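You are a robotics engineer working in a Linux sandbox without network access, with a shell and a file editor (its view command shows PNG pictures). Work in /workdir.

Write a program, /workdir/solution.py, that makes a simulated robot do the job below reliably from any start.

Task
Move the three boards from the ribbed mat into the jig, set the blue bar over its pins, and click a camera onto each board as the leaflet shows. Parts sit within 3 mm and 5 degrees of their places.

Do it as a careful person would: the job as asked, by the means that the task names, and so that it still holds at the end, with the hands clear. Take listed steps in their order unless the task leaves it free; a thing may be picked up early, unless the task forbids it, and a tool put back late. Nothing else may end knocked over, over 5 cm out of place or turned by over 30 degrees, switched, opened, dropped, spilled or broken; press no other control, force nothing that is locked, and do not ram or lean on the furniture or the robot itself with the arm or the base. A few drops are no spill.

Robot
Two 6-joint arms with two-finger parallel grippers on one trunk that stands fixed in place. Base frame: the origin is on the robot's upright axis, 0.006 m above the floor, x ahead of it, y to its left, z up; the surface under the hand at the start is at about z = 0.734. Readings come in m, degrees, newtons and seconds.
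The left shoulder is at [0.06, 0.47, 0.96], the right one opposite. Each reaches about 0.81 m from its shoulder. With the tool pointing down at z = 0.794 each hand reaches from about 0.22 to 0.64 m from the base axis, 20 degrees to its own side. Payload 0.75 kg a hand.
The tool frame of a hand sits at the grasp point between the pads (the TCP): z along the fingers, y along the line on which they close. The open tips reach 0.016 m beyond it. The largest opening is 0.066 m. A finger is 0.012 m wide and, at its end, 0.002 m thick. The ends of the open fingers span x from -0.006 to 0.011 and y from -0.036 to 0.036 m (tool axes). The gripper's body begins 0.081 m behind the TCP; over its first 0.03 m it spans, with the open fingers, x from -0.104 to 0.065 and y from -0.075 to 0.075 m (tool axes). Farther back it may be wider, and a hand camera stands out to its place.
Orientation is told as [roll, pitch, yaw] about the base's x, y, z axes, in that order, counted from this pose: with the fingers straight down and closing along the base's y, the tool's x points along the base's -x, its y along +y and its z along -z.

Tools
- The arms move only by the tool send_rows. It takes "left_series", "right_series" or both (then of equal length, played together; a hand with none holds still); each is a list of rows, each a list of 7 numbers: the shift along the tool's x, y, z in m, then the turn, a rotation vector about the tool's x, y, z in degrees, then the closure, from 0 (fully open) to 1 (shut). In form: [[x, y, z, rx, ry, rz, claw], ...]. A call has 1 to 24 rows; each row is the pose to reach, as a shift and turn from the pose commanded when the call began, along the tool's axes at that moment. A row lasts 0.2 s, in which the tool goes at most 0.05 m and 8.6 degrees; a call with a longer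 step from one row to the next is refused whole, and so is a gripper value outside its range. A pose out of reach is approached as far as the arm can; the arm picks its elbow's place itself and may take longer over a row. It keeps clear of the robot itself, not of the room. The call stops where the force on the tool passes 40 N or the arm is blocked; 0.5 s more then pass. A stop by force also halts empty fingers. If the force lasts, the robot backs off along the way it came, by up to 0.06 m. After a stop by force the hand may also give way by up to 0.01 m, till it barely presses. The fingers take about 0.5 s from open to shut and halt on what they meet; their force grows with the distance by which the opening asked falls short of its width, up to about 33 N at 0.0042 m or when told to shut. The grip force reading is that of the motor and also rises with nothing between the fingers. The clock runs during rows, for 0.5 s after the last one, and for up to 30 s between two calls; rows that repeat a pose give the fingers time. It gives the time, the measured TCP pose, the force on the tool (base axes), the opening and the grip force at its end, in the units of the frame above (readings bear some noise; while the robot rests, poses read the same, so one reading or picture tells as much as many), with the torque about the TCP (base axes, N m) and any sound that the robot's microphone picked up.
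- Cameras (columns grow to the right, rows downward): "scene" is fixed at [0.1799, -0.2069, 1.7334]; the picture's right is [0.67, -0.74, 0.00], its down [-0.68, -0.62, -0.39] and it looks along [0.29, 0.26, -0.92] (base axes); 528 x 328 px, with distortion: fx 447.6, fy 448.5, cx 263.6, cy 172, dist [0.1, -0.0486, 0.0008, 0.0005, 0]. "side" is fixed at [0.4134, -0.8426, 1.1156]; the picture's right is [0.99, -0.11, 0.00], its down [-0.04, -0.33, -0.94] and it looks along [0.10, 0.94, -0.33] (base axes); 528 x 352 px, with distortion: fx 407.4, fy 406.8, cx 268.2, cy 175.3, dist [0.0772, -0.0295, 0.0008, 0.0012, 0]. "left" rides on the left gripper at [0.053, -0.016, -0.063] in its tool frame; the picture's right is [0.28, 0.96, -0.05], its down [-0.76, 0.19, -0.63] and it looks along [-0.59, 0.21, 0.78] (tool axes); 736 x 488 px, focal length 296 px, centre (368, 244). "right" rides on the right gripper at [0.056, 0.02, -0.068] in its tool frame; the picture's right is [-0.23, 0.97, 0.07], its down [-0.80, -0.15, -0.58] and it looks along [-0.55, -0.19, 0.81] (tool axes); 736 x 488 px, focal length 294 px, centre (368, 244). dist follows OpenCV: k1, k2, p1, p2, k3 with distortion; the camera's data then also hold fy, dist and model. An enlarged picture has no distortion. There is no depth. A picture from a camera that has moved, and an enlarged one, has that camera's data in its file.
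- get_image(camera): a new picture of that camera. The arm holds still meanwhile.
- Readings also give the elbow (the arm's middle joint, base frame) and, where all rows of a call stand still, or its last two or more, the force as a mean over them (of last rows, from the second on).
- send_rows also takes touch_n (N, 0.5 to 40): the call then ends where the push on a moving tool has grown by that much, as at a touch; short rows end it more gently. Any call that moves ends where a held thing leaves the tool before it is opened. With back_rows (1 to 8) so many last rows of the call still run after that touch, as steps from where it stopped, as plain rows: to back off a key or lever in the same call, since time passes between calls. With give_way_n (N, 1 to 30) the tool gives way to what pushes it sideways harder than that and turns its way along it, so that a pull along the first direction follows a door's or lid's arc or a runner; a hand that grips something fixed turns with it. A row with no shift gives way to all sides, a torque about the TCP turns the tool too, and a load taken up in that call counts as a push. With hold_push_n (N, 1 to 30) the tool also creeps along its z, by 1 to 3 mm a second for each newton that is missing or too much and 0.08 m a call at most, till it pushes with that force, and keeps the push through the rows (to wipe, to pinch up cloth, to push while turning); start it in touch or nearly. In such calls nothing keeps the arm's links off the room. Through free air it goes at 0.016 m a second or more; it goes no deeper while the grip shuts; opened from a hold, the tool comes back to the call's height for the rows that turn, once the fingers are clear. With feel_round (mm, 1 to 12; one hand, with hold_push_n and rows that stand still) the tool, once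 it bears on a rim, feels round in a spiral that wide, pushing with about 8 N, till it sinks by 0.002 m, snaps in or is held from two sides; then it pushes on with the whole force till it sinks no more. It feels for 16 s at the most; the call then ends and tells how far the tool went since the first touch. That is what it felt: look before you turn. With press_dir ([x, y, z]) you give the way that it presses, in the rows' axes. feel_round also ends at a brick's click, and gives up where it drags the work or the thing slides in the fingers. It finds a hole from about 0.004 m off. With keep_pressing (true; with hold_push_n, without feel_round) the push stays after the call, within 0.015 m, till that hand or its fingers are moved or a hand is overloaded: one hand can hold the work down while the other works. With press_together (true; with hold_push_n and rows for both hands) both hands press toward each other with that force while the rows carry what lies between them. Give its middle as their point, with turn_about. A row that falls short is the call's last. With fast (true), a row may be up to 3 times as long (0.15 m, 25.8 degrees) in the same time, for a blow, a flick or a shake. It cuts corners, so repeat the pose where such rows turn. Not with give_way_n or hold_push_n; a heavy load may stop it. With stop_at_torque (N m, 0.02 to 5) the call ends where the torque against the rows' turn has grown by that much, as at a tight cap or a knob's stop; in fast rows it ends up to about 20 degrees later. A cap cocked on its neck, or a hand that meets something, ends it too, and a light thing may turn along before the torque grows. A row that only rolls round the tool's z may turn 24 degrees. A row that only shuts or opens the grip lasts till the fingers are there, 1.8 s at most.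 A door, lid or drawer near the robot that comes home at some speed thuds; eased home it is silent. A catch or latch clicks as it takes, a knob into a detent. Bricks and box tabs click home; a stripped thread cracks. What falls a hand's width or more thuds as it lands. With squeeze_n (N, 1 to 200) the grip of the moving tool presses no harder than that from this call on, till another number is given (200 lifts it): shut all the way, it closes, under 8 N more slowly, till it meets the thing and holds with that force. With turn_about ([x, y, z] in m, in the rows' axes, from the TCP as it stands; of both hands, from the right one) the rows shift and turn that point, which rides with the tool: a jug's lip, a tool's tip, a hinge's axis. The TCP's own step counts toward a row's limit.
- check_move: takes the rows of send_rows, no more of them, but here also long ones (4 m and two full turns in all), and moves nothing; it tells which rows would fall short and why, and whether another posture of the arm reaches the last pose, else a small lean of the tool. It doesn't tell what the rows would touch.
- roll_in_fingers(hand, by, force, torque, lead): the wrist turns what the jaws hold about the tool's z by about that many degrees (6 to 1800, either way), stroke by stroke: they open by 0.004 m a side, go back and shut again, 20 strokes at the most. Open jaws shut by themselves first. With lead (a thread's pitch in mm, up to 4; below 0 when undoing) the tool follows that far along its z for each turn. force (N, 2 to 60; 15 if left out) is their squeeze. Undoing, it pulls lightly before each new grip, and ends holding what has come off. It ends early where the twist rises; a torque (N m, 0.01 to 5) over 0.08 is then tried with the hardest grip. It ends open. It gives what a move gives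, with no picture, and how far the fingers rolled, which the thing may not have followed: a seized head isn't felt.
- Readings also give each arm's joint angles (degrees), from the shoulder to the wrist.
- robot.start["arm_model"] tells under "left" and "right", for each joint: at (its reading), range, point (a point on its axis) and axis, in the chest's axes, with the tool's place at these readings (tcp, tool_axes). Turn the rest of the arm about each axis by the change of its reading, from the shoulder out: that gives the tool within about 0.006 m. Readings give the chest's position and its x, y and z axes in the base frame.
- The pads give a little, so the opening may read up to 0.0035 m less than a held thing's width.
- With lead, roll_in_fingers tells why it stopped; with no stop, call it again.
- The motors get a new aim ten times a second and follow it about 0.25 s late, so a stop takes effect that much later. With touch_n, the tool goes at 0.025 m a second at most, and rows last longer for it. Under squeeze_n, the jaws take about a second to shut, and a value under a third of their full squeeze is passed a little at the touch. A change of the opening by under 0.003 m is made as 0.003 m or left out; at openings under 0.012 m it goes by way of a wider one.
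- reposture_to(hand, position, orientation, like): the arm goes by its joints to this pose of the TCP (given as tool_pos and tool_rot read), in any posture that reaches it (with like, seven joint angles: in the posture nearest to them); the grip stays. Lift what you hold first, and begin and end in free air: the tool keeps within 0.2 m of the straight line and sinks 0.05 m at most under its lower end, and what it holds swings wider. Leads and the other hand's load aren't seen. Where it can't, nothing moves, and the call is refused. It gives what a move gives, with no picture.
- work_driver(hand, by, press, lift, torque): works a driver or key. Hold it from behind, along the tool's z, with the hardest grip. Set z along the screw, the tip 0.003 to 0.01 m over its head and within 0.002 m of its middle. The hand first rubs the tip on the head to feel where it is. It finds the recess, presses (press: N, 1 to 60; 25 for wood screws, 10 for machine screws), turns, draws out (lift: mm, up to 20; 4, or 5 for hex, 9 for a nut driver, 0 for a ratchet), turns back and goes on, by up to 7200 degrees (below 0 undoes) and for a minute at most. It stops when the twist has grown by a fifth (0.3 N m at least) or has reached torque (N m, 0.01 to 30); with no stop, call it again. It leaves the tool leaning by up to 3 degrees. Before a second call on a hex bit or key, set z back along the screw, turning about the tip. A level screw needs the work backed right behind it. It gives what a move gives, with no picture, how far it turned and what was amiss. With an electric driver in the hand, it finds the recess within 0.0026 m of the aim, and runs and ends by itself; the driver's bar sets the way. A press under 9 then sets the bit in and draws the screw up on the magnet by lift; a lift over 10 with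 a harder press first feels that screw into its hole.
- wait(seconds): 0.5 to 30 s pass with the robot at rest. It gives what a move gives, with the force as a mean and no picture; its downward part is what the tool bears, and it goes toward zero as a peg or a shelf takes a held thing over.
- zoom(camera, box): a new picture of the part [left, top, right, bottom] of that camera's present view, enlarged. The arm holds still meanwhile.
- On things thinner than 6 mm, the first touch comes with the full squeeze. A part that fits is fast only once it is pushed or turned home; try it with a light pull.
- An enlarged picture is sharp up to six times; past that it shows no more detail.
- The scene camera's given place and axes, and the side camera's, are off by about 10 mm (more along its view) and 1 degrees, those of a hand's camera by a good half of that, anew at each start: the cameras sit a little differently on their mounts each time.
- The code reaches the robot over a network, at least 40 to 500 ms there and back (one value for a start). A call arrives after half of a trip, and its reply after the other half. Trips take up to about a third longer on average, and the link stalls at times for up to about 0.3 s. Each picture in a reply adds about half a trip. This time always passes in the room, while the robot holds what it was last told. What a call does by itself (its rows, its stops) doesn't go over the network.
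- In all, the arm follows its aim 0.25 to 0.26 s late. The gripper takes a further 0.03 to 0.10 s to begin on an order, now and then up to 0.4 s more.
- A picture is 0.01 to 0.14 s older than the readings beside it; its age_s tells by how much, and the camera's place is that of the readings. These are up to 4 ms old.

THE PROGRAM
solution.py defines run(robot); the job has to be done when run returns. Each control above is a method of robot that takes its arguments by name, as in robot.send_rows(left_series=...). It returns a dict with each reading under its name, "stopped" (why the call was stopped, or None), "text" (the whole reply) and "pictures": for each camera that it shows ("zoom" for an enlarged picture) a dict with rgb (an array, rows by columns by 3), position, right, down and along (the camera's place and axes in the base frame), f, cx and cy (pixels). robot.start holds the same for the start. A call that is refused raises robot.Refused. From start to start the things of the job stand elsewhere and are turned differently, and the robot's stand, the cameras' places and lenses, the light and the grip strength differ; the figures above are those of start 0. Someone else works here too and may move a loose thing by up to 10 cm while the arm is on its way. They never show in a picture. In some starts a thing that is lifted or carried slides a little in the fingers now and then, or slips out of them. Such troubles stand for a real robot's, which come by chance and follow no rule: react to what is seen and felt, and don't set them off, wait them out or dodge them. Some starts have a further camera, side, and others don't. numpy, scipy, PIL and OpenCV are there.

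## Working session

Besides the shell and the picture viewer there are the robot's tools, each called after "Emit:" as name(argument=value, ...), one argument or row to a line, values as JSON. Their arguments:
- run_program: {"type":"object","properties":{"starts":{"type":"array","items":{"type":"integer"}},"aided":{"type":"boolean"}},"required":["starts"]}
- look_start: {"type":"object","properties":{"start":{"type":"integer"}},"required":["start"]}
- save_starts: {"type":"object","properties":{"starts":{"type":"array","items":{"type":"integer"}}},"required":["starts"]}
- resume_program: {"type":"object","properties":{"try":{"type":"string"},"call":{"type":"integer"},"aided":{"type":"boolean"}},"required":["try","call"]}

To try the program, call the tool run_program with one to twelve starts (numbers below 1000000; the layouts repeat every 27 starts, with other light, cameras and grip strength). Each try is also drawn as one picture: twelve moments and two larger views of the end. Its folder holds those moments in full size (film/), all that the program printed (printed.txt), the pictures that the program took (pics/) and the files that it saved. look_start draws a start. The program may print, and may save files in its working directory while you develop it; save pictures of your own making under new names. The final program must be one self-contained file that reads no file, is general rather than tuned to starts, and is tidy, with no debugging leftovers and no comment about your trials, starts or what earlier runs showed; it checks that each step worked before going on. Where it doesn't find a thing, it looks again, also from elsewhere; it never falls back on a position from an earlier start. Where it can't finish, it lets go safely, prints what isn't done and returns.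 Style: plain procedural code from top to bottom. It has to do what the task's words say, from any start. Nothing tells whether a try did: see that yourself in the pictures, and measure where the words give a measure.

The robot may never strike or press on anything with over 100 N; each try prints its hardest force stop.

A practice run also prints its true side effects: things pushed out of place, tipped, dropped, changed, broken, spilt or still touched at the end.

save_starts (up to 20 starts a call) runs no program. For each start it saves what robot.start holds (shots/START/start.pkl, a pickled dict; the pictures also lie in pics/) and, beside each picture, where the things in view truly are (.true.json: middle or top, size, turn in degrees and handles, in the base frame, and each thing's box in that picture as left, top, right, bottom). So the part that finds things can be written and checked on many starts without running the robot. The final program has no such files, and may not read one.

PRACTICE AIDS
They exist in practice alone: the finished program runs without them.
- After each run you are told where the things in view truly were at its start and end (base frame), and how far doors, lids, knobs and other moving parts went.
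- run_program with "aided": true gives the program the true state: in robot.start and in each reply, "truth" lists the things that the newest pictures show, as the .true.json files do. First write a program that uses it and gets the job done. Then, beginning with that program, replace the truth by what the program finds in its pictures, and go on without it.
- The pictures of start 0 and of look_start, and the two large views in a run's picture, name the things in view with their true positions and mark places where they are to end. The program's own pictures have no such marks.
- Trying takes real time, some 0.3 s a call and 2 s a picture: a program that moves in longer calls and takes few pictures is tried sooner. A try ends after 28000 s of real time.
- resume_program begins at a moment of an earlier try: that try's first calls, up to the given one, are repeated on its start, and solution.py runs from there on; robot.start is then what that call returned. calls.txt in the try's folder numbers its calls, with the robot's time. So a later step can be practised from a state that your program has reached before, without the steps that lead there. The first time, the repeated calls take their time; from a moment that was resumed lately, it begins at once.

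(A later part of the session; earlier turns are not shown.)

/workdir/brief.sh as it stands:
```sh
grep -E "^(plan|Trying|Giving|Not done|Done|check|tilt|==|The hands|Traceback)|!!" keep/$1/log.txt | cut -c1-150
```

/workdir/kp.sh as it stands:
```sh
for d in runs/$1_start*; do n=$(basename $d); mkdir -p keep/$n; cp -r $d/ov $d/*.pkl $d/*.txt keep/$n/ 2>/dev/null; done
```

Emit:
run_program(
  starts=[211,212,213,214,215,216,217,219,220,224,229,231],
)

```text
start 211: the program ran to its end; ended at 1112 s after 523 calls; force stops 0; side effects: none; picture: runs/105_start211/film.png
truly, at the start (base frame, m): terminal board middle [0.482, 0.271, 0.759], turned -90.0 degrees; terminal board middle [0.462, 0.185, 0.759], turned 88.0 degrees; terminal board middle [0.486, 0.076, 0.759], turned -88.0 degrees; hold-down bar middle [0.354, -0.195, 0.748], turned 99.0 degrees; scanner camera module middle [0.467, -0.359, 0.757], turned 31.0 degrees; scanner camera module middle [0.418, -0.385, 0.757], turned -141.0 degrees; scanner camera module middle [0.488, -0.402, 0.757], turned 14.0 degrees; scanner camera module middle [0.445, -0.427, 0.757], turned -152.0 degrees; second receipt printer middle [0.366, 0.189, 0.764], turned to -12.9 degrees (shut 0.0, open 40.0); ribbed foam mat middle [0.512, 0.178, 0.747], turned -91.0 degrees; third receipt printer middle [0.58, 0.079, 0.772], turned to -0.0 degrees (shut 0.0, open 40.0); module rest middle [0.455, -0.392, 0.747], turned -151.0 degrees; first receipt printer middle [0.577, 0.27, 0.772], turned to -0.0 degrees (shut 0.0, open 40.0)
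truly, at the end (base frame, m): terminal board middle [0.496, -0.256, 0.763], turned -104.0 degrees; terminal board middle [0.538, -0.077, 0.763], turned -103.0 degrees; terminal board middle [0.518, -0.166, 0.763], turned -103.0 degrees; hold-down bar middle [0.471, -0.155, 0.773], turned -103.0 degrees; scanner camera module middle [0.533, -0.272, 0.767], turned -103.0 degrees; scanner camera module middle [0.575, -0.093, 0.767], turned -103.0 degrees; scanner camera module middle [0.488, -0.402, 0.757], turned 14.0 degrees; scanner camera module middle [0.555, -0.182, 0.767], turned -105.0 degrees; module rest middle [0.455, -0.392, 0.747], turned -151.0 degrees; carton of sim holders middle [0.702, -0.552, 0.877], turned -78.0 degrees; first receipt printer middle [0.588, -0.276, 0.776], turned to -0.0 degrees (shut 0.0, open 40.0); carton of aerial films middle [0.7, -0.548, 0.822], turned -73.0 degrees; carton of coin cells middle [0.699, -0.545, 0.767], turned -68.0 degrees
truly, parts that move: second receipt printer turns from 0 (shut) to 40 (open) degrees: -12.9 at the start, -85 to 0.1 on the way, -0 at the end; third receipt printer turns from 0 (shut) to 40 (open) degrees: -0 at the start, -85 to 0.2 on the way, -0 at the end; first receipt printer turns from 0 (shut) to 40 (open) degrees: -0 at the start, -85 to 0.2 on the way, -0 at the end
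c466 the right row 5 (right hand): the held thing left the tool
c523 Done.
real 1127 cpu 117

start 212: the program ran to its end; ended at 921 s after 428 calls; force stops 0; side effects: none; picture: runs/105_start212/film.png
truly, at the start (base frame, m): terminal board middle [0.619, 0.233, 0.751], turned -133.0 degrees; terminal board middle [0.542, 0.173, 0.751], turned 33.0 degrees; terminal board middle [0.484, 0.077, 0.751], turned 42.0 degrees; hold-down bar middle [0.36, -0.241, 0.74], turned 93.0 degrees; scanner camera module middle [0.448, -0.419, 0.749], turned -114.0 degrees; scanner camera module middle [0.413, -0.453, 0.749], turned -145.0 degrees; scanner camera module middle [0.489, -0.447, 0.749], turned 30.0 degrees; scanner camera module middle [0.459, -0.485, 0.749], turned -142.0 degrees; third receipt printer middle [0.422, 0.15, 0.756], turned to -12.7 degrees (shut 0.0, open 40.0); second receipt printer middle [0.491, 0.254, 0.756], turned to -12.9 degrees (shut 0.0, open 40.0); ribbed foam mat middle [0.577, 0.146, 0.738], turned -135.0 degrees; first receipt printer middle [0.687, 0.168, 0.763], turned to -0.0 degrees (shut 0.0, open 40.0); module rest middle [0.455, -0.453, 0.739], turned -128.0 degrees
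truly, at the end (base frame, m): terminal board middle [0.498, -0.304, 0.755], turned -102.0 degrees; terminal board middle [0.516, -0.215, 0.755], turned -102.0 degrees; terminal board middle [0.536, -0.124, 0.755], turned -102.0 degrees; hold-down bar middle [0.47, -0.205, 0.765], turned 78.0 degrees; scanner camera module middle [0.554, -0.23, 0.759], turned -102.0 degrees; scanner camera module middle [0.535, -0.32, 0.759], turned -102.0 degrees; scanner camera module middle [0.489, -0.447, 0.749], turned 30.0 degrees; scanner camera module middle [0.573, -0.139, 0.759], turned -102.0 degrees; module rest middle [0.455, -0.453, 0.739], turned -128.0 degrees; first receipt printer middle [0.589, -0.326, 0.767], turned to -0.0 degrees (shut 0.0, open 40.0); carton of sim holders middle [0.714, -0.618, 0.869], turned -88.0 degrees
truly, parts that move: third receipt printer turns from 0 (shut) to 40 (open) degrees: -12.7 at the start, -85 to 3.6 on the way, -0 at the end; second receipt printer turns from 0 (shut) to 40 (open) degrees: -12.9 at the start, -85 to 1.1 on the way, -0 at the end; first receipt printer turns from 0 (shut) to 40 (open) degrees: -0 at the start, -85 to 3.6 on the way, -0 at the end
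c428 Done.
real 993 cpu 128

start 213: the program ran to its end; ended at 1879 s after 912 calls; force stops 0; side effects: none; picture: runs/105_start213/film.png
truly, at the start (base frame, m): terminal board middle [0.527, 0.359, 0.752], turned 95.0 degrees; terminal board middle [0.563, 0.25, 0.752], turned 99.0 degrees; terminal board middle [0.544, 0.154, 0.752], turned -71.0 degrees; hold-down bar middle [0.38, -0.06, 0.741], turned -93.0 degrees; scanner camera module middle [0.461, -0.276, 0.75], turned -137.0 degrees; scanner camera module middle [0.422, -0.308, 0.75], turned -141.0 degrees; scanner camera module middle [0.495, -0.311, 0.75], turned 38.0 degrees; scanner camera module middle [0.456, -0.347, 0.75], turned -153.0 degrees; second receipt printer middle [0.468, 0.236, 0.757], turned to -12.9 degrees (shut 0.0, open 40.0); module rest middle [0.459, -0.31, 0.74], turned -138.0 degrees; first receipt printer middle [0.431, 0.351, 0.757], turned to -12.9 degrees (shut 0.0, open 40.0); third receipt printer middle [0.633, 0.184, 0.764], turned to 0.0 degrees (shut 0.0, open 40.0); ribbed foam mat middle [0.584, 0.256, 0.739], turned -86.0 degrees
truly, at the end (base frame, m): terminal board middle [0.569, -0.08, 0.756], turned -86.0 degrees; terminal board middle [0.575, -0.172, 0.756], turned -86.0 degrees; terminal board middle [0.554, 0.017, 0.78], turned -79.0 degrees; hold-down bar middle [0.513, -0.085, 0.771], turned -82.0 degrees; scanner camera module middle [0.461, -0.276, 0.75], turned -137.0 degrees; scanner camera module middle [0.422, -0.308, 0.75], turned -141.0 degrees; scanner camera module middle [0.495, -0.311, 0.75], turned 38.0 degrees; module rest middle [0.459, -0.31, 0.74], turned -138.0 degrees
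truly, parts that move: second receipt printer turns from 0 (shut) to 40 (open) degrees: -12.9 at the start, -85 to 0.5 on the way, -0 at the end; first receipt printer turns from 0 (shut) to 40 (open) degrees: -12.9 at the start, -85 to -0 on the way, -0 at the end; third receipt printer turns from 0 (shut) to 40 (open) degrees: 0 at the start, -85 to 0 on the way, -78.8 at the end
c367 the camera is not seen on its seat
c411 the camera is not seen on its seat
c451 the hand did not get to its goal
c488 the camera is not seen on its seat
c579 the camera is not seen on its seat
c680 the camera is not seen on its seat
c727 the camera is not seen on its seat
c757 the jig was not seen where it was expected
c786 the hand did not get to its goal
c815 the right row 16 (right hand): the held thing left the tool
c911 Giving up, as no board could be put in its place
c912 Not done: camera 1, camera 2, camera 3, board 1, the bar
real 1817 cpu 254

start 214: the program ran to its end; ended at 958 s after 454 calls; force stops 0; side effects: none; picture: runs/105_start214/film.png
truly, at the start (base frame, m): terminal board middle [0.507, 0.274, 0.761], turned 63.0 degrees; terminal board middle [0.464, 0.189, 0.761], turned 81.0 degrees; terminal board middle [0.466, 0.077, 0.761], turned 82.0 degrees; hold-down bar middle [0.332, -0.301, 0.75], turned 74.0 degrees; scanner camera module middle [0.479, -0.419, 0.759], turned 106.0 degrees; scanner camera module middle [0.495, -0.467, 0.759], turned -74.0 degrees; scanner camera module middle [0.533, -0.402, 0.759], turned -88.0 degrees; scanner camera module middle [0.539, -0.448, 0.759], turned 97.0 degrees; third receipt printer middle [0.371, 0.091, 0.766], turned to -12.9 degrees (shut 0.0, open 40.0); second receipt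 printer middle [0.37, 0.205, 0.766], turned to -12.9 degrees (shut 0.0, open 40.0); ribbed foam mat middle [0.508, 0.168, 0.749], turned -111.0 degrees; module rest middle [0.512, -0.434, 0.749], turned -71.0 degrees; first receipt printer middle [0.422, 0.319, 0.766], turned to -12.9 degrees (shut 0.0, open 40.0); camera leaflet middle [0.784, -0.269, 0.874], turned -95.0 degrees
truly, at the end (base frame, m): terminal board middle [0.515, -0.19, 0.765], turned -97.0 degrees; terminal board middle [0.527, -0.098, 0.765], turned -97.0 degrees; terminal board middle [0.503, -0.281, 0.765], turned -97.0 degrees; hold-down bar middle [0.468, -0.183, 0.775], turned 83.0 degrees; scanner camera module middle [0.565, -0.111, 0.769], turned -97.0 degrees; scanner camera module middle [0.541, -0.294, 0.769], turned -97.0 degrees; scanner camera module middle [0.533, -0.403, 0.759], turned -88.0 degrees; scanner camera module middle [0.553, -0.203, 0.769], turned -97.0 degrees; module rest middle [0.512, -0.434, 0.749], turned -71.0 degrees; third receipt printer middle [0.596, -0.293, 0.777], turned to -0.0 degrees (shut 0.0, open 40.0)
truly, parts that move: third receipt printer turns from 0 (shut) to 40 (open) degrees: -12.9 at the start, -85 to 2.8 on the way, -0 at the end; second receipt printer turns from 0 (shut) to 40 (open) degrees: -12.9 at the start, -85 to 7.3 on the way, -0 at the end; first receipt printer turns from 0 (shut) to 40 (open) degrees: -12.9 at the start, -85 to 4.6 on the way, -0 at the end
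c454 Done.
real 1003 cpu 111

start 215: the program ran to its end; ended at 1107 s after 467 calls; force stops 0; side effects: none; picture: runs/105_start215/film.png
truly, at the start (base frame, m): terminal board middle [0.376, 0.375, 0.76], turned 92.0 degrees; terminal board middle [0.395, 0.284, 0.76], turned 99.0 degrees; terminal board middle [0.418, 0.162, 0.76], turned 111.0 degrees; hold-down bar middle [0.406, -0.052, 0.749], turned -87.0 degrees; scanner camera module middle [0.479, -0.276, 0.758], turned -85.0 degrees; scanner camera module middle [0.497, -0.324, 0.758], turned -74.0 degrees; scanner camera module middle [0.531, -0.26, 0.758], turned -81.0 degrees; scanner camera module middle [0.546, -0.307, 0.758], turned -72.0 degrees; third receipt printer middle [0.328, 0.129, 0.765], turned to -12.8 degrees (shut 0.0, open 40.0); second receipt printer middle [0.3, 0.27, 0.765], turned to -12.9 degrees (shut 0.0, open 40.0); ribbed foam mat middle [0.421, 0.278, 0.747], turned -81.0 degrees; first receipt printer middle [0.28, 0.373, 0.765], turned to -12.8 degrees (shut 0.0, open 40.0); module rest middle [0.514, -0.291, 0.748], turned -71.0 degrees
truly, at the end (base frame, m): terminal board middle [0.544, 0.086, 0.764], turned -86.0 degrees; terminal board middle [0.556, -0.098, 0.764], turned -86.0 degrees; terminal board middle [0.55, -0.006, 0.764], turned -86.0 degrees; hold-down bar middle [0.502, -0.009, 0.774], turned -86.0 degrees; scanner camera module middle [0.585, 0.081, 0.768], turned -86.0 degrees; scanner camera module middle [0.497, -0.324, 0.758], turned -74.0 degrees; scanner camera module middle [0.59, -0.01, 0.768], turned -85.0 degrees; scanner camera module middle [0.597, -0.103, 0.768], turned -87.0 degrees; ribbed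 foam mat middle [0.422, 0.278, 0.747], turned -81.0 degrees; module rest middle [0.514, -0.291, 0.748], turned -71.0 degrees
truly, parts that move: third receipt printer turns from 0 (shut) to 40 (open) degrees: -12.8 at the start, -85 to 1.5 on the way, -0 at the end; second receipt printer turns from 0 (shut) to 40 (open) degrees: -12.9 at the start, -85 to 0.5 on the way, -0 at the end; first receipt printer turns from 0 (shut) to 40 (open) degrees: -12.8 at the start, -85 to -0 on the way, -0 at the end
c467 Done.
real 1232 cpu 163

start 216: the program ran to its end; ended at 1250 s after 555 calls; force stops 0; side effects: none; picture: runs/105_start216/film.png
truly, at the start (base frame, m): terminal board middle [0.418, 0.369, 0.754], turned 130.0 degrees; terminal board middle [0.481, 0.261, 0.754], turned -63.0 degrees; terminal board middle [0.5, 0.171, 0.754], turned -72.0 degrees; hold-down bar middle [0.375, -0.146, 0.743], turned 93.0 degrees; scanner camera module middle [0.503, -0.333, 0.752], turned -68.0 degrees; scanner camera module middle [0.519, -0.378, 0.752], turned -57.0 degrees; scanner camera module middle [0.551, -0.315, 0.752], turned -69.0 degrees; scanner camera module middle [0.567, -0.359, 0.752], turned 95.0 degrees; first receipt printer middle [0.343, 0.309, 0.759], turned to -12.9 degrees (shut 0.0, open 40.0); ribbed foam mat middle [0.49, 0.283, 0.741], turned -63.0 degrees; third receipt printer middle [0.59, 0.2, 0.766], turned to 0.0 degrees (shut 0.0, open 40.0); second receipt printer middle [0.566, 0.302, 0.766], turned to 0.0 degrees (shut 0.0, open 40.0)
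truly, at the end (base frame, m): terminal board middle [0.549, -0.003, 0.758], turned -77.0 degrees; terminal board middle [0.589, -0.183, 0.758], turned -78.0 degrees; terminal board middle [0.569, -0.093, 0.758], turned -77.0 degrees; hold-down bar middle [0.523, -0.103, 0.768], turned 103.0 degrees; scanner camera module middle [0.503, -0.333, 0.752], turned -68.0 degrees; scanner camera module middle [0.59, -0.001, 0.762], turned -76.0 degrees; scanner camera module middle [0.609, -0.092, 0.762], turned -77.0 degrees; scanner camera module middle [0.63, -0.181, 0.762], turned -77.0 degrees; module rest middle [0.535, -0.344, 0.742], turned -70.0 degrees; ribbed foam mat middle [0.489, 0.283, 0.741], turned -63.0 degrees; carton of foam pads middle [0.716, 0.437, 0.872], turned -120.0 degrees; carton of dome sheets middle [0.717, 0.44, 0.817], turned -115.0 degrees; carton of lens covers middle [0.735, 0.602, 0.872], turned -85.0 degrees
truly, parts that move: first receipt printer turns from 0 (shut) to 40 (open) degrees: -12.9 at the start, -85 to 1 on the way, -0 at the end; third receipt printer turns from 0 (shut) to 40 (open) degrees: 0 at the start, -85 to 1 on the way, -0 at the end; second receipt printer turns from 0 (shut) to 40 (open) degrees: 0 at the start, -85 to 0 on the way, -0 at the end
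c55 the board was not seen where it was expected
c149 the board is not seen on its seat
c292 the left row 16 (left hand): the held thing left the tool
c555 Done.
real 1222 cpu 135

start 217: the program ran to its end; ended at 1190 s after 503 calls; force stops 0; side effects: none; picture: runs/105_start217/film.png
truly, at the start (base frame, m): terminal board middle [0.411, 0.338, 0.768], turned -77.0 degrees; terminal board middle [0.417, 0.236, 0.768], turned 95.0 degrees; terminal board middle [0.432, 0.141, 0.768], turned -83.0 degrees; hold-down bar middle [0.378, -0.149, 0.757], turned -116.0 degrees; scanner camera module middle [0.562, -0.287, 0.766], turned 123.0 degrees; scanner camera module middle [0.595, -0.331, 0.766], turned -43.0 degrees; scanner camera module middle [0.611, -0.255, 0.766], turned -57.0 degrees; scanner camera module middle [0.636, -0.3, 0.766], turned -58.0 degrees; second receipt printer middle [0.322, 0.228, 0.773], turned to -12.9 degrees (shut 0.0, open 40.0); third receipt printer middle [0.526, 0.151, 0.781], turned to 0.0 degrees (shut 0.0, open 40.0); ribbed foam mat middle [0.46, 0.254, 0.756], turned -79.0 degrees; first receipt printer middle [0.503, 0.358, 0.781], turned to -0.0 degrees (shut 0.0, open 40.0)
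truly, at the end (base frame, m): terminal board middle [0.557, -0.053, 0.772], turned -85.0 degrees; terminal board middle [0.565, -0.145, 0.772], turned -85.0 degrees; terminal board middle [0.549, 0.039, 0.772], turned -84.0 degrees; hold-down bar middle [0.509, -0.057, 0.782], turned -85.0 degrees; scanner camera module middle [0.589, 0.035, 0.776], turned -86.0 degrees; scanner camera module middle [0.597, -0.057, 0.776], turned -85.0 degrees; scanner camera module middle [0.611, -0.255, 0.766], turned -57.0 degrees; scanner camera module middle [0.605, -0.148, 0.776], turned -85.0 degrees; ribbed foam mat middle [0.461, 0.254, 0.756], turned -79.0 degrees; module rest middle [0.6, -0.292, 0.756], turned -57.0 degrees
truly, parts that move: second receipt printer turns from 0 (shut) to 40 (open) degrees: -12.9 at the start, -85 to 1.7 on the way, 0 at the end; third receipt printer turns from 0 (shut) to 40 (open) degrees: 0 at the start, -85 to 0.2 on the way, -0 at the end; first receipt printer turns from 0 (shut) to 40 (open) degrees: -0 at the start, -85 to 2.1 on the way, -0 at the end
c161 the left row 12 (left hand): the held thing left the tool
c210 the right row 5 (right hand): the held thing left the tool
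c503 Done.
real 1228 cpu 147

start 219: the program ran to its end; ended at 1079 s after 494 calls; force stops 0; side effects: none; picture: runs/105_start219/film.png
truly, at the start (base frame, m): terminal board middle [0.49, 0.364, 0.757], turned -77.0 degrees; terminal board middle [0.506, 0.283, 0.757], turned 112.0 degrees; terminal board middle [0.564, 0.165, 0.757], turned 97.0 degrees; hold-down bar middle [0.355, -0.035, 0.746], turned 102.0 degrees; scanner camera module middle [0.481, -0.274, 0.755], turned -106.0 degrees; scanner camera module middle [0.466, -0.319, 0.755], turned -111.0 degrees; scanner camera module middle [0.533, -0.287, 0.755], turned -105.0 degrees; scanner camera module middle [0.514, -0.333, 0.755], turned 66.0 degrees; module rest middle [0.499, -0.303, 0.745], turned -108.0 degrees; third receipt printer middle [0.469, 0.154, 0.762], turned to -12.9 degrees (shut 0.0, open 40.0); second receipt printer middle [0.417, 0.247, 0.762], turned to -12.9 degrees (shut 0.0, open 40.0)
truly, at the end (base frame, m): terminal board middle [0.562, 0.058, 0.761], turned -91.0 degrees; terminal board middle [0.561, -0.035, 0.761], turned -91.0 degrees; terminal board middle [0.559, -0.127, 0.761], turned -91.0 degrees; hold-down bar middle [0.513, -0.034, 0.771], turned 89.0 degrees; scanner camera module middle [0.602, 0.05, 0.765], turned -92.0 degrees; scanner camera module middle [0.599, -0.135, 0.765], turned -91.0 degrees; scanner camera module middle [0.601, -0.043, 0.765], turned -90.0 degrees; scanner camera module middle [0.514, -0.333, 0.755], turned 66.0 degrees; module rest middle [0.499, -0.303, 0.745], turned -108.0 degrees; ribbed foam mat middle [0.552, 0.277, 0.745], turned -73.0 degrees
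truly, parts that move: third receipt printer turns from 0 (shut) to 40 (open) degrees: -12.9 at the start, -85 to 1.5 on the way, -0 at the end; second receipt printer turns from 0 (shut) to 40 (open) degrees: -12.9 at the start, -85 to 1.3 on the way, -0 at the end; first receipt printer turns from 0 (shut) to 40 (open) degrees: -0 at the start, -85 to -0 on the way, -0 at the end
c494 Done.
real 1226 cpu 153

start 220: the program ran to its end; ended at 1055 s after 494 calls; force stops 0; side effects: none; picture: runs/105_start220/film.png
truly, at the start (base frame, m): terminal board middle [0.461, 0.45, 0.763], turned 119.0 degrees; terminal board middle [0.493, 0.359, 0.763], turned 114.0 degrees; terminal board middle [0.524, 0.255, 0.763], turned -44.0 degrees; hold-down bar middle [0.333, 0.098, 0.752], turned -89.0 degrees; scanner camera module middle [0.544, -0.205, 0.761], turned 42.0 degrees; scanner camera module middle [0.53, -0.25, 0.761], turned -111.0 degrees; scanner camera module middle [0.596, -0.218, 0.761], turned -117.0 degrees; scanner camera module middle [0.578, -0.261, 0.761], turned 63.0 degrees; second receipt printer middle [0.405, 0.322, 0.768], turned to -12.9 degrees (shut 0.0, open 40.0); module rest middle [0.563, -0.233, 0.751], turned -108.0 degrees; first receipt printer middle [0.376, 0.405, 0.768], turned to -12.9 degrees (shut 0.0, open 40.0); ribbed foam mat middle [0.525, 0.366, 0.75], turned -78.0 degrees; third receipt printer middle [0.589, 0.323, 0.775], turned to 0.0 degrees (shut 0.0, open 40.0)
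truly, at the end (base frame, m): terminal board middle [0.546, 0.016, 0.767], turned -84.0 degrees; terminal board middle [0.556, -0.076, 0.767], turned -84.0 degrees; terminal board middle [0.536, 0.107, 0.767], turned -84.0 degrees; hold-down bar middle [0.498, 0.01, 0.777], turned -84.0 degrees; scanner camera module middle [0.596, -0.08, 0.771], turned -84.0 degrees; scanner camera module middle [0.576, 0.103, 0.771], turned -84.0 degrees; scanner camera module middle [0.586, 0.012, 0.771], turned -83.0 degrees; scanner camera module middle [0.578, -0.261, 0.761], turned 63.0 degrees; ribbed foam mat middle [0.525, 0.366, 0.75], turned -78.0 degrees; module rest middle [0.563, -0.233, 0.751], turned -108.0 degrees
truly, parts that move: second receipt printer turns from 0 (shut) to 40 (open) degrees: -12.9 at the start, -85 to 6.8 on the way, -0 at the end; first receipt printer turns from 0 (shut) to 40 (open) degrees: -12.9 at the start, -85 to 1.4 on the way, -0 at the end; third receipt printer turns from 0 (shut) to 40 (open) degrees: 0 at the start, -85 to 0.2 on the way, -0 at the end
c494 Done.
real 1267 cpu 206

start 224: the program ran to its end; ended at 832 s after 429 calls; force stops 0; side effects: none; picture: runs/105_start224/film.png
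truly, at the start (base frame, m): terminal board middle [0.383, 0.241, 0.757], turned 82.0 degrees; terminal board middle [0.39, 0.158, 0.757], turned 90.0 degrees; terminal board middle [0.372, 0.079, 0.757], turned -91.0 degrees; hold-down bar middle [0.372, -0.268, 0.745], turned -55.0 degrees; scanner camera module middle [0.558, -0.425, 0.754], turned -81.0 degrees; scanner camera module middle [0.566, -0.476, 0.754], turned -66.0 degrees; scanner camera module middle [0.607, -0.419, 0.754], turned -80.0 degrees; scanner camera module middle [0.617, -0.465, 0.754], turned -97.0 degrees; third receipt printer middle [0.466, 0.076, 0.769], turned to 0.0 degrees (shut 0.0, open 40.0); second receipt printer middle [0.294, 0.159, 0.761], turned to -12.9 degrees (shut 0.0, open 40.0); ribbed foam mat middle [0.411, 0.152, 0.744], turned -97.0 degrees; first receipt printer middle [0.288, 0.255, 0.761], turned to -12.9 degrees (shut 0.0, open 40.0); module rest middle [0.585, -0.445, 0.744], turned -81.0 degrees
truly, at the end (base frame, m): terminal board middle [0.547, -0.178, 0.761], turned -86.0 degrees; terminal board middle [0.552, -0.27, 0.761], turned -86.0 degrees; terminal board middle [0.541, -0.086, 0.761], turned -86.0 degrees; hold-down bar middle [0.499, -0.181, 0.77], turned -86.0 degrees; scanner camera module middle [0.558, -0.425, 0.754], turned -81.0 degrees; scanner camera module middle [0.587, -0.183, 0.765], turned -86.0 degrees; scanner camera module middle [0.593, -0.275, 0.765], turned -86.0 degrees; scanner camera module middle [0.581, -0.091, 0.765], turned -86.0 degrees; module rest middle [0.585, -0.445, 0.744], turned -81.0 degrees; ribbed foam mat middle [0.411, 0.151, 0.744], turned -97.0 degrees
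truly, parts that move: third receipt printer turns from 0 (shut) to 40 (open) degrees: 0 at the start, -85 to 0 on the way, -0 at the end; second receipt printer turns from 0 (shut) to 40 (open) degrees: -12.9 at the start, -85 to 2.1 on the way, -0 at the end; first receipt printer turns from 0 (shut) to 40 (open) degrees: -12.9 at the start, -85 to 1.2 on the way, -0 at the end
c429 Done.
real 910 cpu 100

start 229: the program ran to its end; ended at 1027 s after 514 calls; force stops 0; side effects: none; picture: runs/105_start229/film.png
truly, at the start (base frame, m): terminal board middle [0.431, 0.408, 0.754], turned 102.0 degrees; terminal board middle [0.494, 0.324, 0.754], turned 93.0 degrees; terminal board middle [0.504, 0.249, 0.754], turned -85.0 degrees; hold-down bar middle [0.329, -0.07, 0.743], turned -32.0 degrees; scanner camera module middle [0.44, -0.258, 0.752], turned -63.0 degrees; scanner camera module middle [0.435, -0.302, 0.752], turned 96.0 degrees; scanner camera module middle [0.492, -0.265, 0.752], turned -99.0 degrees; scanner camera module middle [0.482, -0.311, 0.752], turned -110.0 degrees; module rest middle [0.46, -0.284, 0.742], turned -99.0 degrees; second receipt printer middle [0.398, 0.321, 0.759], turned to -12.9 degrees (shut 0.0, open 40.0); first receipt printer middle [0.337, 0.388, 0.759], turned to -12.9 degrees (shut 0.0, open 40.0)
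truly, at the end (base frame, m): terminal board middle [0.554, -0.095, 0.758], turned -89.0 degrees; terminal board middle [0.552, -0.003, 0.758], turned -89.0 degrees; terminal board middle [0.549, 0.09, 0.758], turned -88.0 degrees; hold-down bar middle [0.504, -0.004, 0.768], turned -88.0 degrees; scanner camera module middle [0.44, -0.258, 0.752], turned -63.0 degrees; scanner camera module middle [0.594, -0.101, 0.762], turned -89.0 degrees; scanner camera module middle [0.592, -0.009, 0.762], turned -88.0 degrees; scanner camera module middle [0.589, 0.083, 0.762], turned -88.0 degrees; ribbed foam mat middle [0.506, 0.347, 0.742], turned -72.0 degrees; module rest middle [0.46, -0.284, 0.742], turned -99.0 degrees
truly, parts that move: second receipt printer turns from 0 (shut) to 40 (open) degrees: -12.9 at the start, -85 to 0 on the way, -0 at the end; first receipt printer turns from 0 (shut) to 40 (open) degrees: -12.9 at the start, -85 to 0.2 on the way, -0 at the end; third receipt printer turns from 0 (shut) to 40 (open) degrees: 0 at the start, -85 to 0 on the way, -0 at the end
c228 the bar was not seen where it was expected
c409 the camera is not seen on its seat
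c514 Done.
real 1179 cpu 142

start 231: the program ran to its end; ended at 1649 s after 819 calls; force stops 0; side effects: none; picture: runs/105_start231/film.png
truly, at the start (base frame, m): terminal board middle [0.469, 0.46, 0.768], turned 101.0 degrees; terminal board middle [0.478, 0.382, 0.768], turned 101.0 degrees; terminal board middle [0.511, 0.27, 0.768], turned 93.0 degrees; hold-down bar middle [0.341, -0.012, 0.757], turned -106.0 degrees; scanner camera module middle [0.455, -0.2, 0.766], turned 97.0 degrees; scanner camera module middle [0.455, -0.253, 0.766], turned -81.0 degrees; scanner camera module middle [0.51, -0.203, 0.766], turned 83.0 degrees; scanner camera module middle [0.505, -0.252, 0.766], turned -98.0 degrees; third receipt printer middle [0.415, 0.267, 0.773], turned to -12.9 degrees (shut 0.0, open 40.0); second receipt printer middle [0.383, 0.365, 0.773], turned to -12.9 degrees (shut 0.0, open 40.0); module rest middle [0.479, -0.226, 0.756], turned -95.0 degrees; first receipt printer middle [0.374, 0.443, 0.773], turned to -12.9 degrees (shut 0.0, open 40.0); ribbed foam mat middle [0.518, 0.379, 0.755], turned -83.0 degrees
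truly, at the end (base frame, m): terminal board middle [0.567, 0.095, 0.772], turned -89.0 degrees; terminal board middle [0.569, 0.002, 0.772], turned -89.0 degrees; terminal board middle [0.57, -0.09, 0.772], turned -89.0 degrees; hold-down bar middle [0.521, 0.001, 0.782], turned -89.0 degrees; scanner camera module middle [0.61, -0.096, 0.776], turned -89.0 degrees; scanner camera module middle [0.609, -0.005, 0.776], turned -89.0 degrees; scanner camera module middle [0.51, -0.204, 0.766], turned 83.0 degrees; scanner camera module middle [0.607, 0.088, 0.776], turned -90.0 degrees; ribbed foam mat middle [0.519, 0.379, 0.755], turned -82.0 degrees; module rest middle [0.479, -0.227, 0.756], turned -95.0 degrees
truly, parts that move: third receipt printer turns from 0 (shut) to 40 (open) degrees: -12.9 at the start, -85 to 0.5 on the way, -0 at the end; second receipt printer turns from 0 (shut) to 40 (open) degrees: -12.9 at the start, -85 to -0 on the way, -0 at the end; first receipt printer turns from 0 (shut) to 40 (open) degrees: -12.9 at the start, -85 to 0.7 on the way, -0 at the end
c382 the camera is not seen on its seat
c439 the camera is not seen on its seat
c568 the camera is not seen on its seat
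c621 the camera is not seen on its seat
c649 the camera is not in the fingers
c688 the camera is not in the fingers
c724 the camera is not in the fingers
c758 the camera is not in the fingers
c819 Done.
real 1685 cpu 202
```

```bash
cd /workdir && sh kp.sh 105; cp job.py job_105.py; cp mot.py mot_105.py; cp vis.py vis_105.py; sh brief.sh 105_start213 | head -80; cat dev.py
```

```text
== state 21 board cpu 6
plan board [543.7 130.2 762.2] cost 26.7 left lean 30 flip 
plan board [559.8 227.4 754.4] cost 29.2 left lean -10 normal ('spot', [320.0, 210.0, 747.0], -100)
plan board [520.2 335.4 745.4] cost 27.4 left lean 10 flip ('spot', [340.0, 240.0, 747.0], 90)
== state 37 set_in cpu 16
tilt [-6.  0.  0.] gripforce 31.3 corner [ 1.5  0.6 -4.1]
check board [-0.2 -0.4  0.1] [-0.1 -0.1  0.2]
== state 69 board cpu 20
plan board [559.8 227.4 754.4] cost 10.2 left lean -0 flip ('spot', [310.0, 60.0, 747.0], 90)
plan board [520.2 335.4 745.4] cost 9.8 left lean 10 flip ('spot', [310.0, 90.0, 747.0], 90)
plan board [308.8  88.8 744.8] cost 3.6 right lean 25 flip 
== state 112 set_in cpu 31
tilt [0. 0. 0.] gripforce 30.8 corner [ 0.9  0.5 -4.8]
check board [-0.2 -0.3  0.2] [-0.  -0.2 -0.1]
== state 148 board cpu 36
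plan board [559.8 227.4 754.4] cost 9.1 left lean -0 flip ('spot', [310.0, 60.0, 747.0], 90)
plan board [308.5  57.7 741.2] cost 2.4 right lean 10 flip 
== state 194 set_in cpu 44
tilt [0. 0. 0.] gripforce 30.2 corner [ 1.1  0.5 -3.4]
check board [-0.7 -0.8  0. ] [-0.   0.  -0.1]
== state 231 bar cpu 51
plan bar [387.4 -72.5 773.6] cost 0.6 right lean 10 flip 
== state 247 set_in cpu 52
tilt [0. 0. 0.] gripforce 30.7 corner [-80.8  -0.6  -9.9]
check bar [-0.3  1.1 -1.3] [-0.1  0.7  0.1]
== state 291 camera cpu 61
plan camera [ 431.9 -307.8  748.5] cost 42.6 right lean 5 flip ('spot', [420.0, -75.0, 741.0], -30)
plan camera [ 471.3 -276.7  750.3] cost 42.5 right lean 10 flip ('spot', [420.0, -75.0, 741.0], -30)
plan camera [ 495.6 -304.8  747. ] cost 43.1 right lean 40 flip 
plan camera [ 464.3 -347.8  749.9] cost 42.2 right lean -15 normal ('spot', [380.0, -90.0, 741.0], -40)
plan camera [379.7 -91.4 731.2] cost 39.5 left lean 35 flip 
== state 336 click_on cpu 111
tilt [-10.  -8.  -0.] gripforce 31.3 corner [-1.4 -0.  -0.1]
check camera [-0.2 -0.4  1.2] [ 0.3 -0.2 -6.3]
Trying again, as the camera is not seen on its seat
plan camera [608.9   0.3 765.9] cost 38.9 left lean 45 flip 
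== state 392 click_on cpu 120
tilt [-8. -0. -0.] gripforce 31.0 corner [-1.1 -0.   2.1]
check camera [-0.  -0.3  1.2] [ 0.1  0.1 -4.5]
Trying again, as the camera is not seen on its seat
plan camera [609.1   0.6 766.6] cost 41.1 left lean 45 flip 
== state 436 click_on cpu 127
tilt [-10.  -0.   0.] gripforce 31.1 corner [-1.8  0.   1.4]
Trying again, as the hand did not get to its goal
plan camera [582.9  18.7 811.5] cost 39.9 left lean 51 flip 
== state 453 click_on cpu 138
tilt [-12.  -0.   0.] gripforce 30.9 corner [-1.9  0.   1.4]
check camera [0.2 0.6 1. ] [-0.1  0.6  4.3]
Trying again, as the camera is not seen on its seat
plan camera [611.9  -0.2 763.8] cost 41.4 right lean 45 flip ('spot', [400.0, -60.0, 741.0], -20)
plan camera [400.5 -56.5 732.8] cost 29.2 left lean 35 flip 
== state 550 click_on cpu 159
tilt [-14.  -8.  -0.] gripforce 31.1 corner [-0.1  0.1  1.2]
check camera [-0.1  1.   1.1] [0.1 0.3 9.7]
Trying again, as the camera is not seen on its seat
plan camera [610.7   0.6 763.8] cost 37.2 right lean 45 flip ('spot', [390.0, -75.0, 741.0], -30)
plan camera [392.2 -72.1 731.8] cost 27.5 left lean 35 flip 
== state 654 click_on cpu 181
tilt [-12.  -8.  -0.] gripforce 31.2 corner [-0.1 -0.   0.8]
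check camera [-0.2 -0.3  1.4] [ 0.  -0.2 -3. ]
Trying again, as the camera is not seen on its seat
plan camera [609.    1.2 766.9] cost 42.0 left lean 45 flip 
== state 707 click_on cpu 190
tilt [-8. -0. -0.] gripforce 31.1 corner [-0.4 -0.   2.4]
check camera [ 2.  -2.5 -0.2] [0.2 0.2 1.5]
Trying again, as the camera is not seen on its seat
plan camera [609.9  -0.7 766.7] cost 44.0 left lean 45 flip 
    !! 751 ['heard: snap'] None
== state 752 click_on cpu 206
Trying again, as the jig was not seen where it was expected
check board [1.3 2.2 3.6] [ 0.3 -3.1  3.2]
== state 766 board cpu 210
plan board [555.8  11.6 757.2] cost 43.7 left lean 35 flip 
Trying again, as the hand did not get to its goal
plan board [558.   -4.  767.6] cost 28.2 right lean 40 flip ('spot', [330.0, 120.0, 747.0], 90)
    !! 815 [] stopped in row 16 (right hand): the held thing left the tool; the commanded pose is now the measured one
Trying again, as the right arm was stopped: stopped in row 16 (right hand): the held thing left the tool; the commanded pose is now the measured one
Giving up, as no board could be put in its place
Not done: camera 1, camera 2, camera 3, board 1, the bar


# ======== development hooks
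import sys as _sys, pickle as _pickle, os as _os, traceback as _tb, time as _time
np.set_printoptions(suppress=True, precision=1, linewidth=200)
_n = [0]; _calls = [0]; _os.makedirs('ov', exist_ok=True)
_home_in = home_in
def _draw(view, shape, place, reach):
    im = np.clip(view['rgb'], 0, 255).astype(np.uint8); im[view['open'] == 0] = im[view['open'] == 0] // 2 + np.uint8((40, 0, 0))
    pts, edge, across, found = match_edges(view, shape, place, reach)
    if len(pts):
        at = pixels(view, apply(inv(view['pose']) @ place, pts)); good = found & (abs(((at - edge) * across).sum(1)) < 1.3)
        for (x, y), g in zip(at, good): cv2.circle(im, (int(round(x * 8)), int(round(y * 8))), 10, (0, 255, 0) if g else (255, 0, 255), -1, 16, 3)
    return im
def home_in(view, kind, guess, reach, twist):
    stages = kind['stages']; place, share = _home_in(view, kind, guess, reach, twist); _n[0] += 1; d = inv(guess[0]) @ place
    f = _sys._getframe(); names = []
    while f: names.append(f.f_code.co_name); f = f.f_back
    who = '<'.join([x for x in names[1:7] if x not in ('sight', 'locate', 'run', '_run', 'bring', 'seat_offset', 'check_seat')][:1])
    _log(f"  #{_n[0]} c{_calls[0]} {kind['name']}{kind['width'] if 'righted' in kind else 'B' if kind is CAMERA_ON_BACK else ''} {who} r{reach} q{share:.2f} d{d[:3, 3]} {turn_of(d)}")
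    cv2.imwrite(f'ov/{_n[0]}.jpg', _draw(view, shape_from(apply(inv(place), view['pose'][:3, 3]), stages[-1][0], kind), place, stages[-1][1])[..., ::-1])
    _pickle.dump((dict(view, rgb=cv2.imencode('.png', np.clip(view['rgb'] + .5, 0, 255).astype(np.uint8))[1], open=cv2.imencode('.png', view['open'])[1]), kind if kind['name'] == 'jig' or 'righted' in kind or kind is CAMERA_ON_BACK else kind['name'], guess, reach, twist, None, place, share), open(f'ov/{_n[0]}.pkl', 'wb'))
    return place, share
def _log(*a):
    with open('log.txt', 'a') as f: _print(*a, file=f)
_print = print
def print(*a):
    _log(*a)
    if isinstance(a[0], str) and a[0][:1].isupper(): _print(f'c{_calls[0]}', ' '.join(map(str, a)).replace('Trying again, as ', '').replace('arm was stopped: stopped in ', '').replace('; the commanded pose is now the measured one', '')[:100])
_drive = drive; _moves = []
def drive(arm, angles, step, free=True):
    m = dict(side=arm['side'], q0=joints_now(arm), want=np.array(angles), step=step, free=free, aim0=arm['aim'], trim=arm['trim'].copy(), hold='grip' in str([t.keys() for t in _cell.get('things', [])]))
    _drive(arm, angles, step, free); m.update(q1=joints_now(arm), aim1=arm['aim']); _moves.append(m); _pickle.dump(_moves, open('moves.pkl', 'wb'))
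_cell = {}
_set_up = set_up
def set_up(cell):
    global _cell
    _cell = cell; _set_up(cell)
_nudge = nudge
def nudge(arm, goal, free=True):
    d = (goal - arm['hand'])[:3, 3]; _nudge(arm, goal, free)
    _log(f"    nudge c{_calls[0]} {d} miss {(arm['hand'] - goal)[:3, 3]} spare {spare_reach(arm['side'], arm['hand'][None])} F{arm['reply'][arm['side'] + '_contact_force']} w{arm['width']:.1f}")
class _Robot:
    def __init__(s, r): s.r = r; s.start = r.start; s.Refused = r.Refused
    def __getattr__(s, k):
        def call(**kw):
            _calls[0] += 1; rep = getattr(s.r, k)(**kw)
            extra = [l for l in rep['text'].split('\n') if any(w in l.lower() for w in ('sound', 'heard', 'click', 'thud'))]
            if extra or rep.get('stopped'): _log('    !!', _calls[0], extra, rep.get('stopped'))
            return rep
        return call
KINDS = {k['name']: k for k in (BOARD, BAR, CAMERA, JIG, REST)}
def checkpoint(cell, label=''):
    state = dict(cell, jig=None, things=[dict(t, kind=t['kind']['name'], **({'stages': t['kind']['stages'], 'covers': t['kind']['covers']} if t['kind']['name'] == 'jig' else {})) for t in cell['things']],
                 arms={s: {k: v for k, v in a.items() if k not in ('robot', 'lens', 'reply', 'view')} | {'lens': {'f': a['lens']['f'], 'centre': a['lens']['centre'], 'shape': a['lens']['open'].shape}} for s, a in cell['arms'].items()})
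    _pickle.dump(state, open(f'state{_calls[0]}.pkl', 'wb')); _log(f'== state {_calls[0]} {label} cpu {_time.process_time():.0f}')
def restore(robot):
    global _cell
    import base64
    cell = _cell = _pickle.loads(base64.b64decode(_STATE)); _calls[0] = _CALL
    for t in cell['things']: t['kind'] = dict(JIG, stages=t.pop('stages'), covers=t.pop('covers')) if 'stages' in t else KINDS[t['kind']]
    for a in cell['arms'].values():
        a['robot'] = robot; a['stops'] = 0; a['lens']['open'] = np.ones(a['lens']['shape'], np.uint8)
    cell['jig'] = things_of(cell, JIG)[0]
    for t in cell['things']: t['old'] = 'seat' in t
    reply = robot.wait(seconds=0.5)
    for a in cell['arms'].values(): note(a, reply)
    return cell
_bring = bring
_settled = settled
def settled(jig, t): return t if t.get('old') else _settled(jig, t)
_search = search
def search(cell, kind, count, *a): return [] if count == 4 and things_of(cell, kind) else _search(cell, kind, count, *a)
def bring(cell, kind, *a):
    done = [t for t in things_of(cell, kind) if t.get('old') and distance(t['seat'], a[0][0]) < 10]
    if done and len(a) == 1: return done[0]
    held = [t for t in things_of(cell, kind) if 'grip' in t]
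    if held: a = a[0], held
    checkpoint(cell, kind['name']); return _bring(cell, kind, *a)
_set_in = set_in
def set_in(cell, *a):
    checkpoint(cell, 'set_in'); return _set_in(cell, *a)
_click_on = click_on
def click_on(cell, *a):
    checkpoint(cell, 'click_on'); return _click_on(cell, *a)
_tamp = tamp
def tamp(cell, *a):
    checkpoint(cell, 'tamp'); return _tamp(cell, *a)
_bring_over = bring_over
def bring_over(cell, arm, thing, seat):
    g = _bring_over(cell, arm, thing, seat); _log('tilt', turn_of(inv(seat) @ g), 'gripforce', arm['reply'][arm['side'] + '_grasp_force'], 'corner', min((apply(thing['grip'], (x, 0, 0)) for x in (-5, 5)), key=lambda p: p[2])); return g
_run = run
def run(robot):
    t = _time.time()
    try: _run(_Robot(robot))
    except Exception: _log(_tb.format_exc()); _print(_tb.format_exc()[-300:])
    _print('real', round(_time.time() - t), 'cpu', round(_time.process_time()))
_s = [0]
def snap(arm, cam='side', size=110, dz=-20):
    r = arm['robot']
    try: p = r.get_image(camera=cam)['pictures'][cam]
    except Exception: cam = 'scene'; p = r.get_image(camera=cam)['pictures'][cam]
    v = make_view(p); loc = apply(inv(v['pose']), arm['hand'][:3, 3] + (0, 0, dz)); u = pixels(v, loc); h, w = p['rgb'].shape[:2]
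    e = np.array([1, h / w]) * max(size * v['f'] / loc[2], w / 12); c = np.clip(u - e, 0, np.array([w, h]) - 2 * e)
    im = r.zoom(camera=cam, box=[*c.tolist(), *(c + 2 * e).tolist()])['pictures']['zoom']['rgb']; _s[0] += 1
    cv2.imwrite(f'ov/{1000 + _s[0]}.jpg', im[..., ::-1]); _log(f'  snap {1000 + _s[0]}')

_seat_offset = seat_offset
def seat_offset(arm, thing, *a):
    d = _seat_offset(arm, thing, *a); _log(_sys._getframe(1).f_code.co_name if 'grip' in thing else 'check', thing['kind']['name'], d[:3, 3], turn_of(d)); return d
_rattle = rattle
def rattle(arm, r):
    z = arm['hand'][:3, 3]; _rattle(arm, r); _log(f"    rattle c{_calls[0]} {r:.1f} moved {arm['hand'][:3, 3] - z}")
_fit = fit
def fit(sights, *a):
    r = _fit(sights, *a)
    if len(sights) == 2: _log(f'calibrate q{r[1]:.2f}')
    return r
_glide = glide
def glide(arm, *goals):
    z = arm['hand'][:3, 3]; _glide(arm, *goals)
    if _sys._getframe(1).f_code.co_name == 'let_go' and arm['width'] < 14.5: _log(f"    out c{_calls[0]} moved {arm['hand'][:3, 3] - z} F{arm['reply'][arm['side'] + '_contact_force']} w{arm['width']:.1f} g{arm['reply'][arm['side'] + '_grasp_force']}")
_plan = plan
def plan(cell, thing, seats):
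    way = _plan(cell, thing, seats); g = way['grip']
    _log('plan', thing['kind']['name'], thing['place'][:3, 3], f"cost {way['cost']:.1f}", way['side'], f"lean {np.degrees(np.arctan2(g[0, 2], -g[2, 2])):.0f}", 'flip' if g[0, 0] > 0 else 'normal', ('spot', way['spot'][:3, 3].round().tolist(), round(yaw_of(way['spot']))) if 'spot' in way else '')
    return way
_bear_down = bear_down
def bear_down(arm, force):
    z = arm['hand'][:3, 3]; _bear_down(arm, force)
    if force: _log(f"    press c{_calls[0]} {force:.0f} moved {arm['hand'][:3, 3] - z} F{arm['reply'][arm['side'] + '_contact_force']} q{joints_now(arm)[1:3]} w{arm['width']:.1f}")
_on_seat = on_seat
def on_seat(cell, arm, thing, seat, *a):
    if _sys._getframe(1).f_locals.get('camera', {}).get('old'): return True
    return _on_seat(cell, arm, thing, seat, *a)
_send = send
def send(arm, aims, **o):
    z = arm['hand'][:3, 3]
    try: _send(arm, aims, **o)
    finally:
        if _sys._getframe(1).f_code.co_name in ('loosen', 'slip_out'): _log(f"    {_sys._getframe(1).f_code.co_name} c{_calls[0]} moved {arm['hand'][:3, 3] - z} F{arm['reply'][arm['side'] + '_contact_force']} w{arm['width']:.1f} g{arm['reply'][arm['side'] + '_grasp_force']}")
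```

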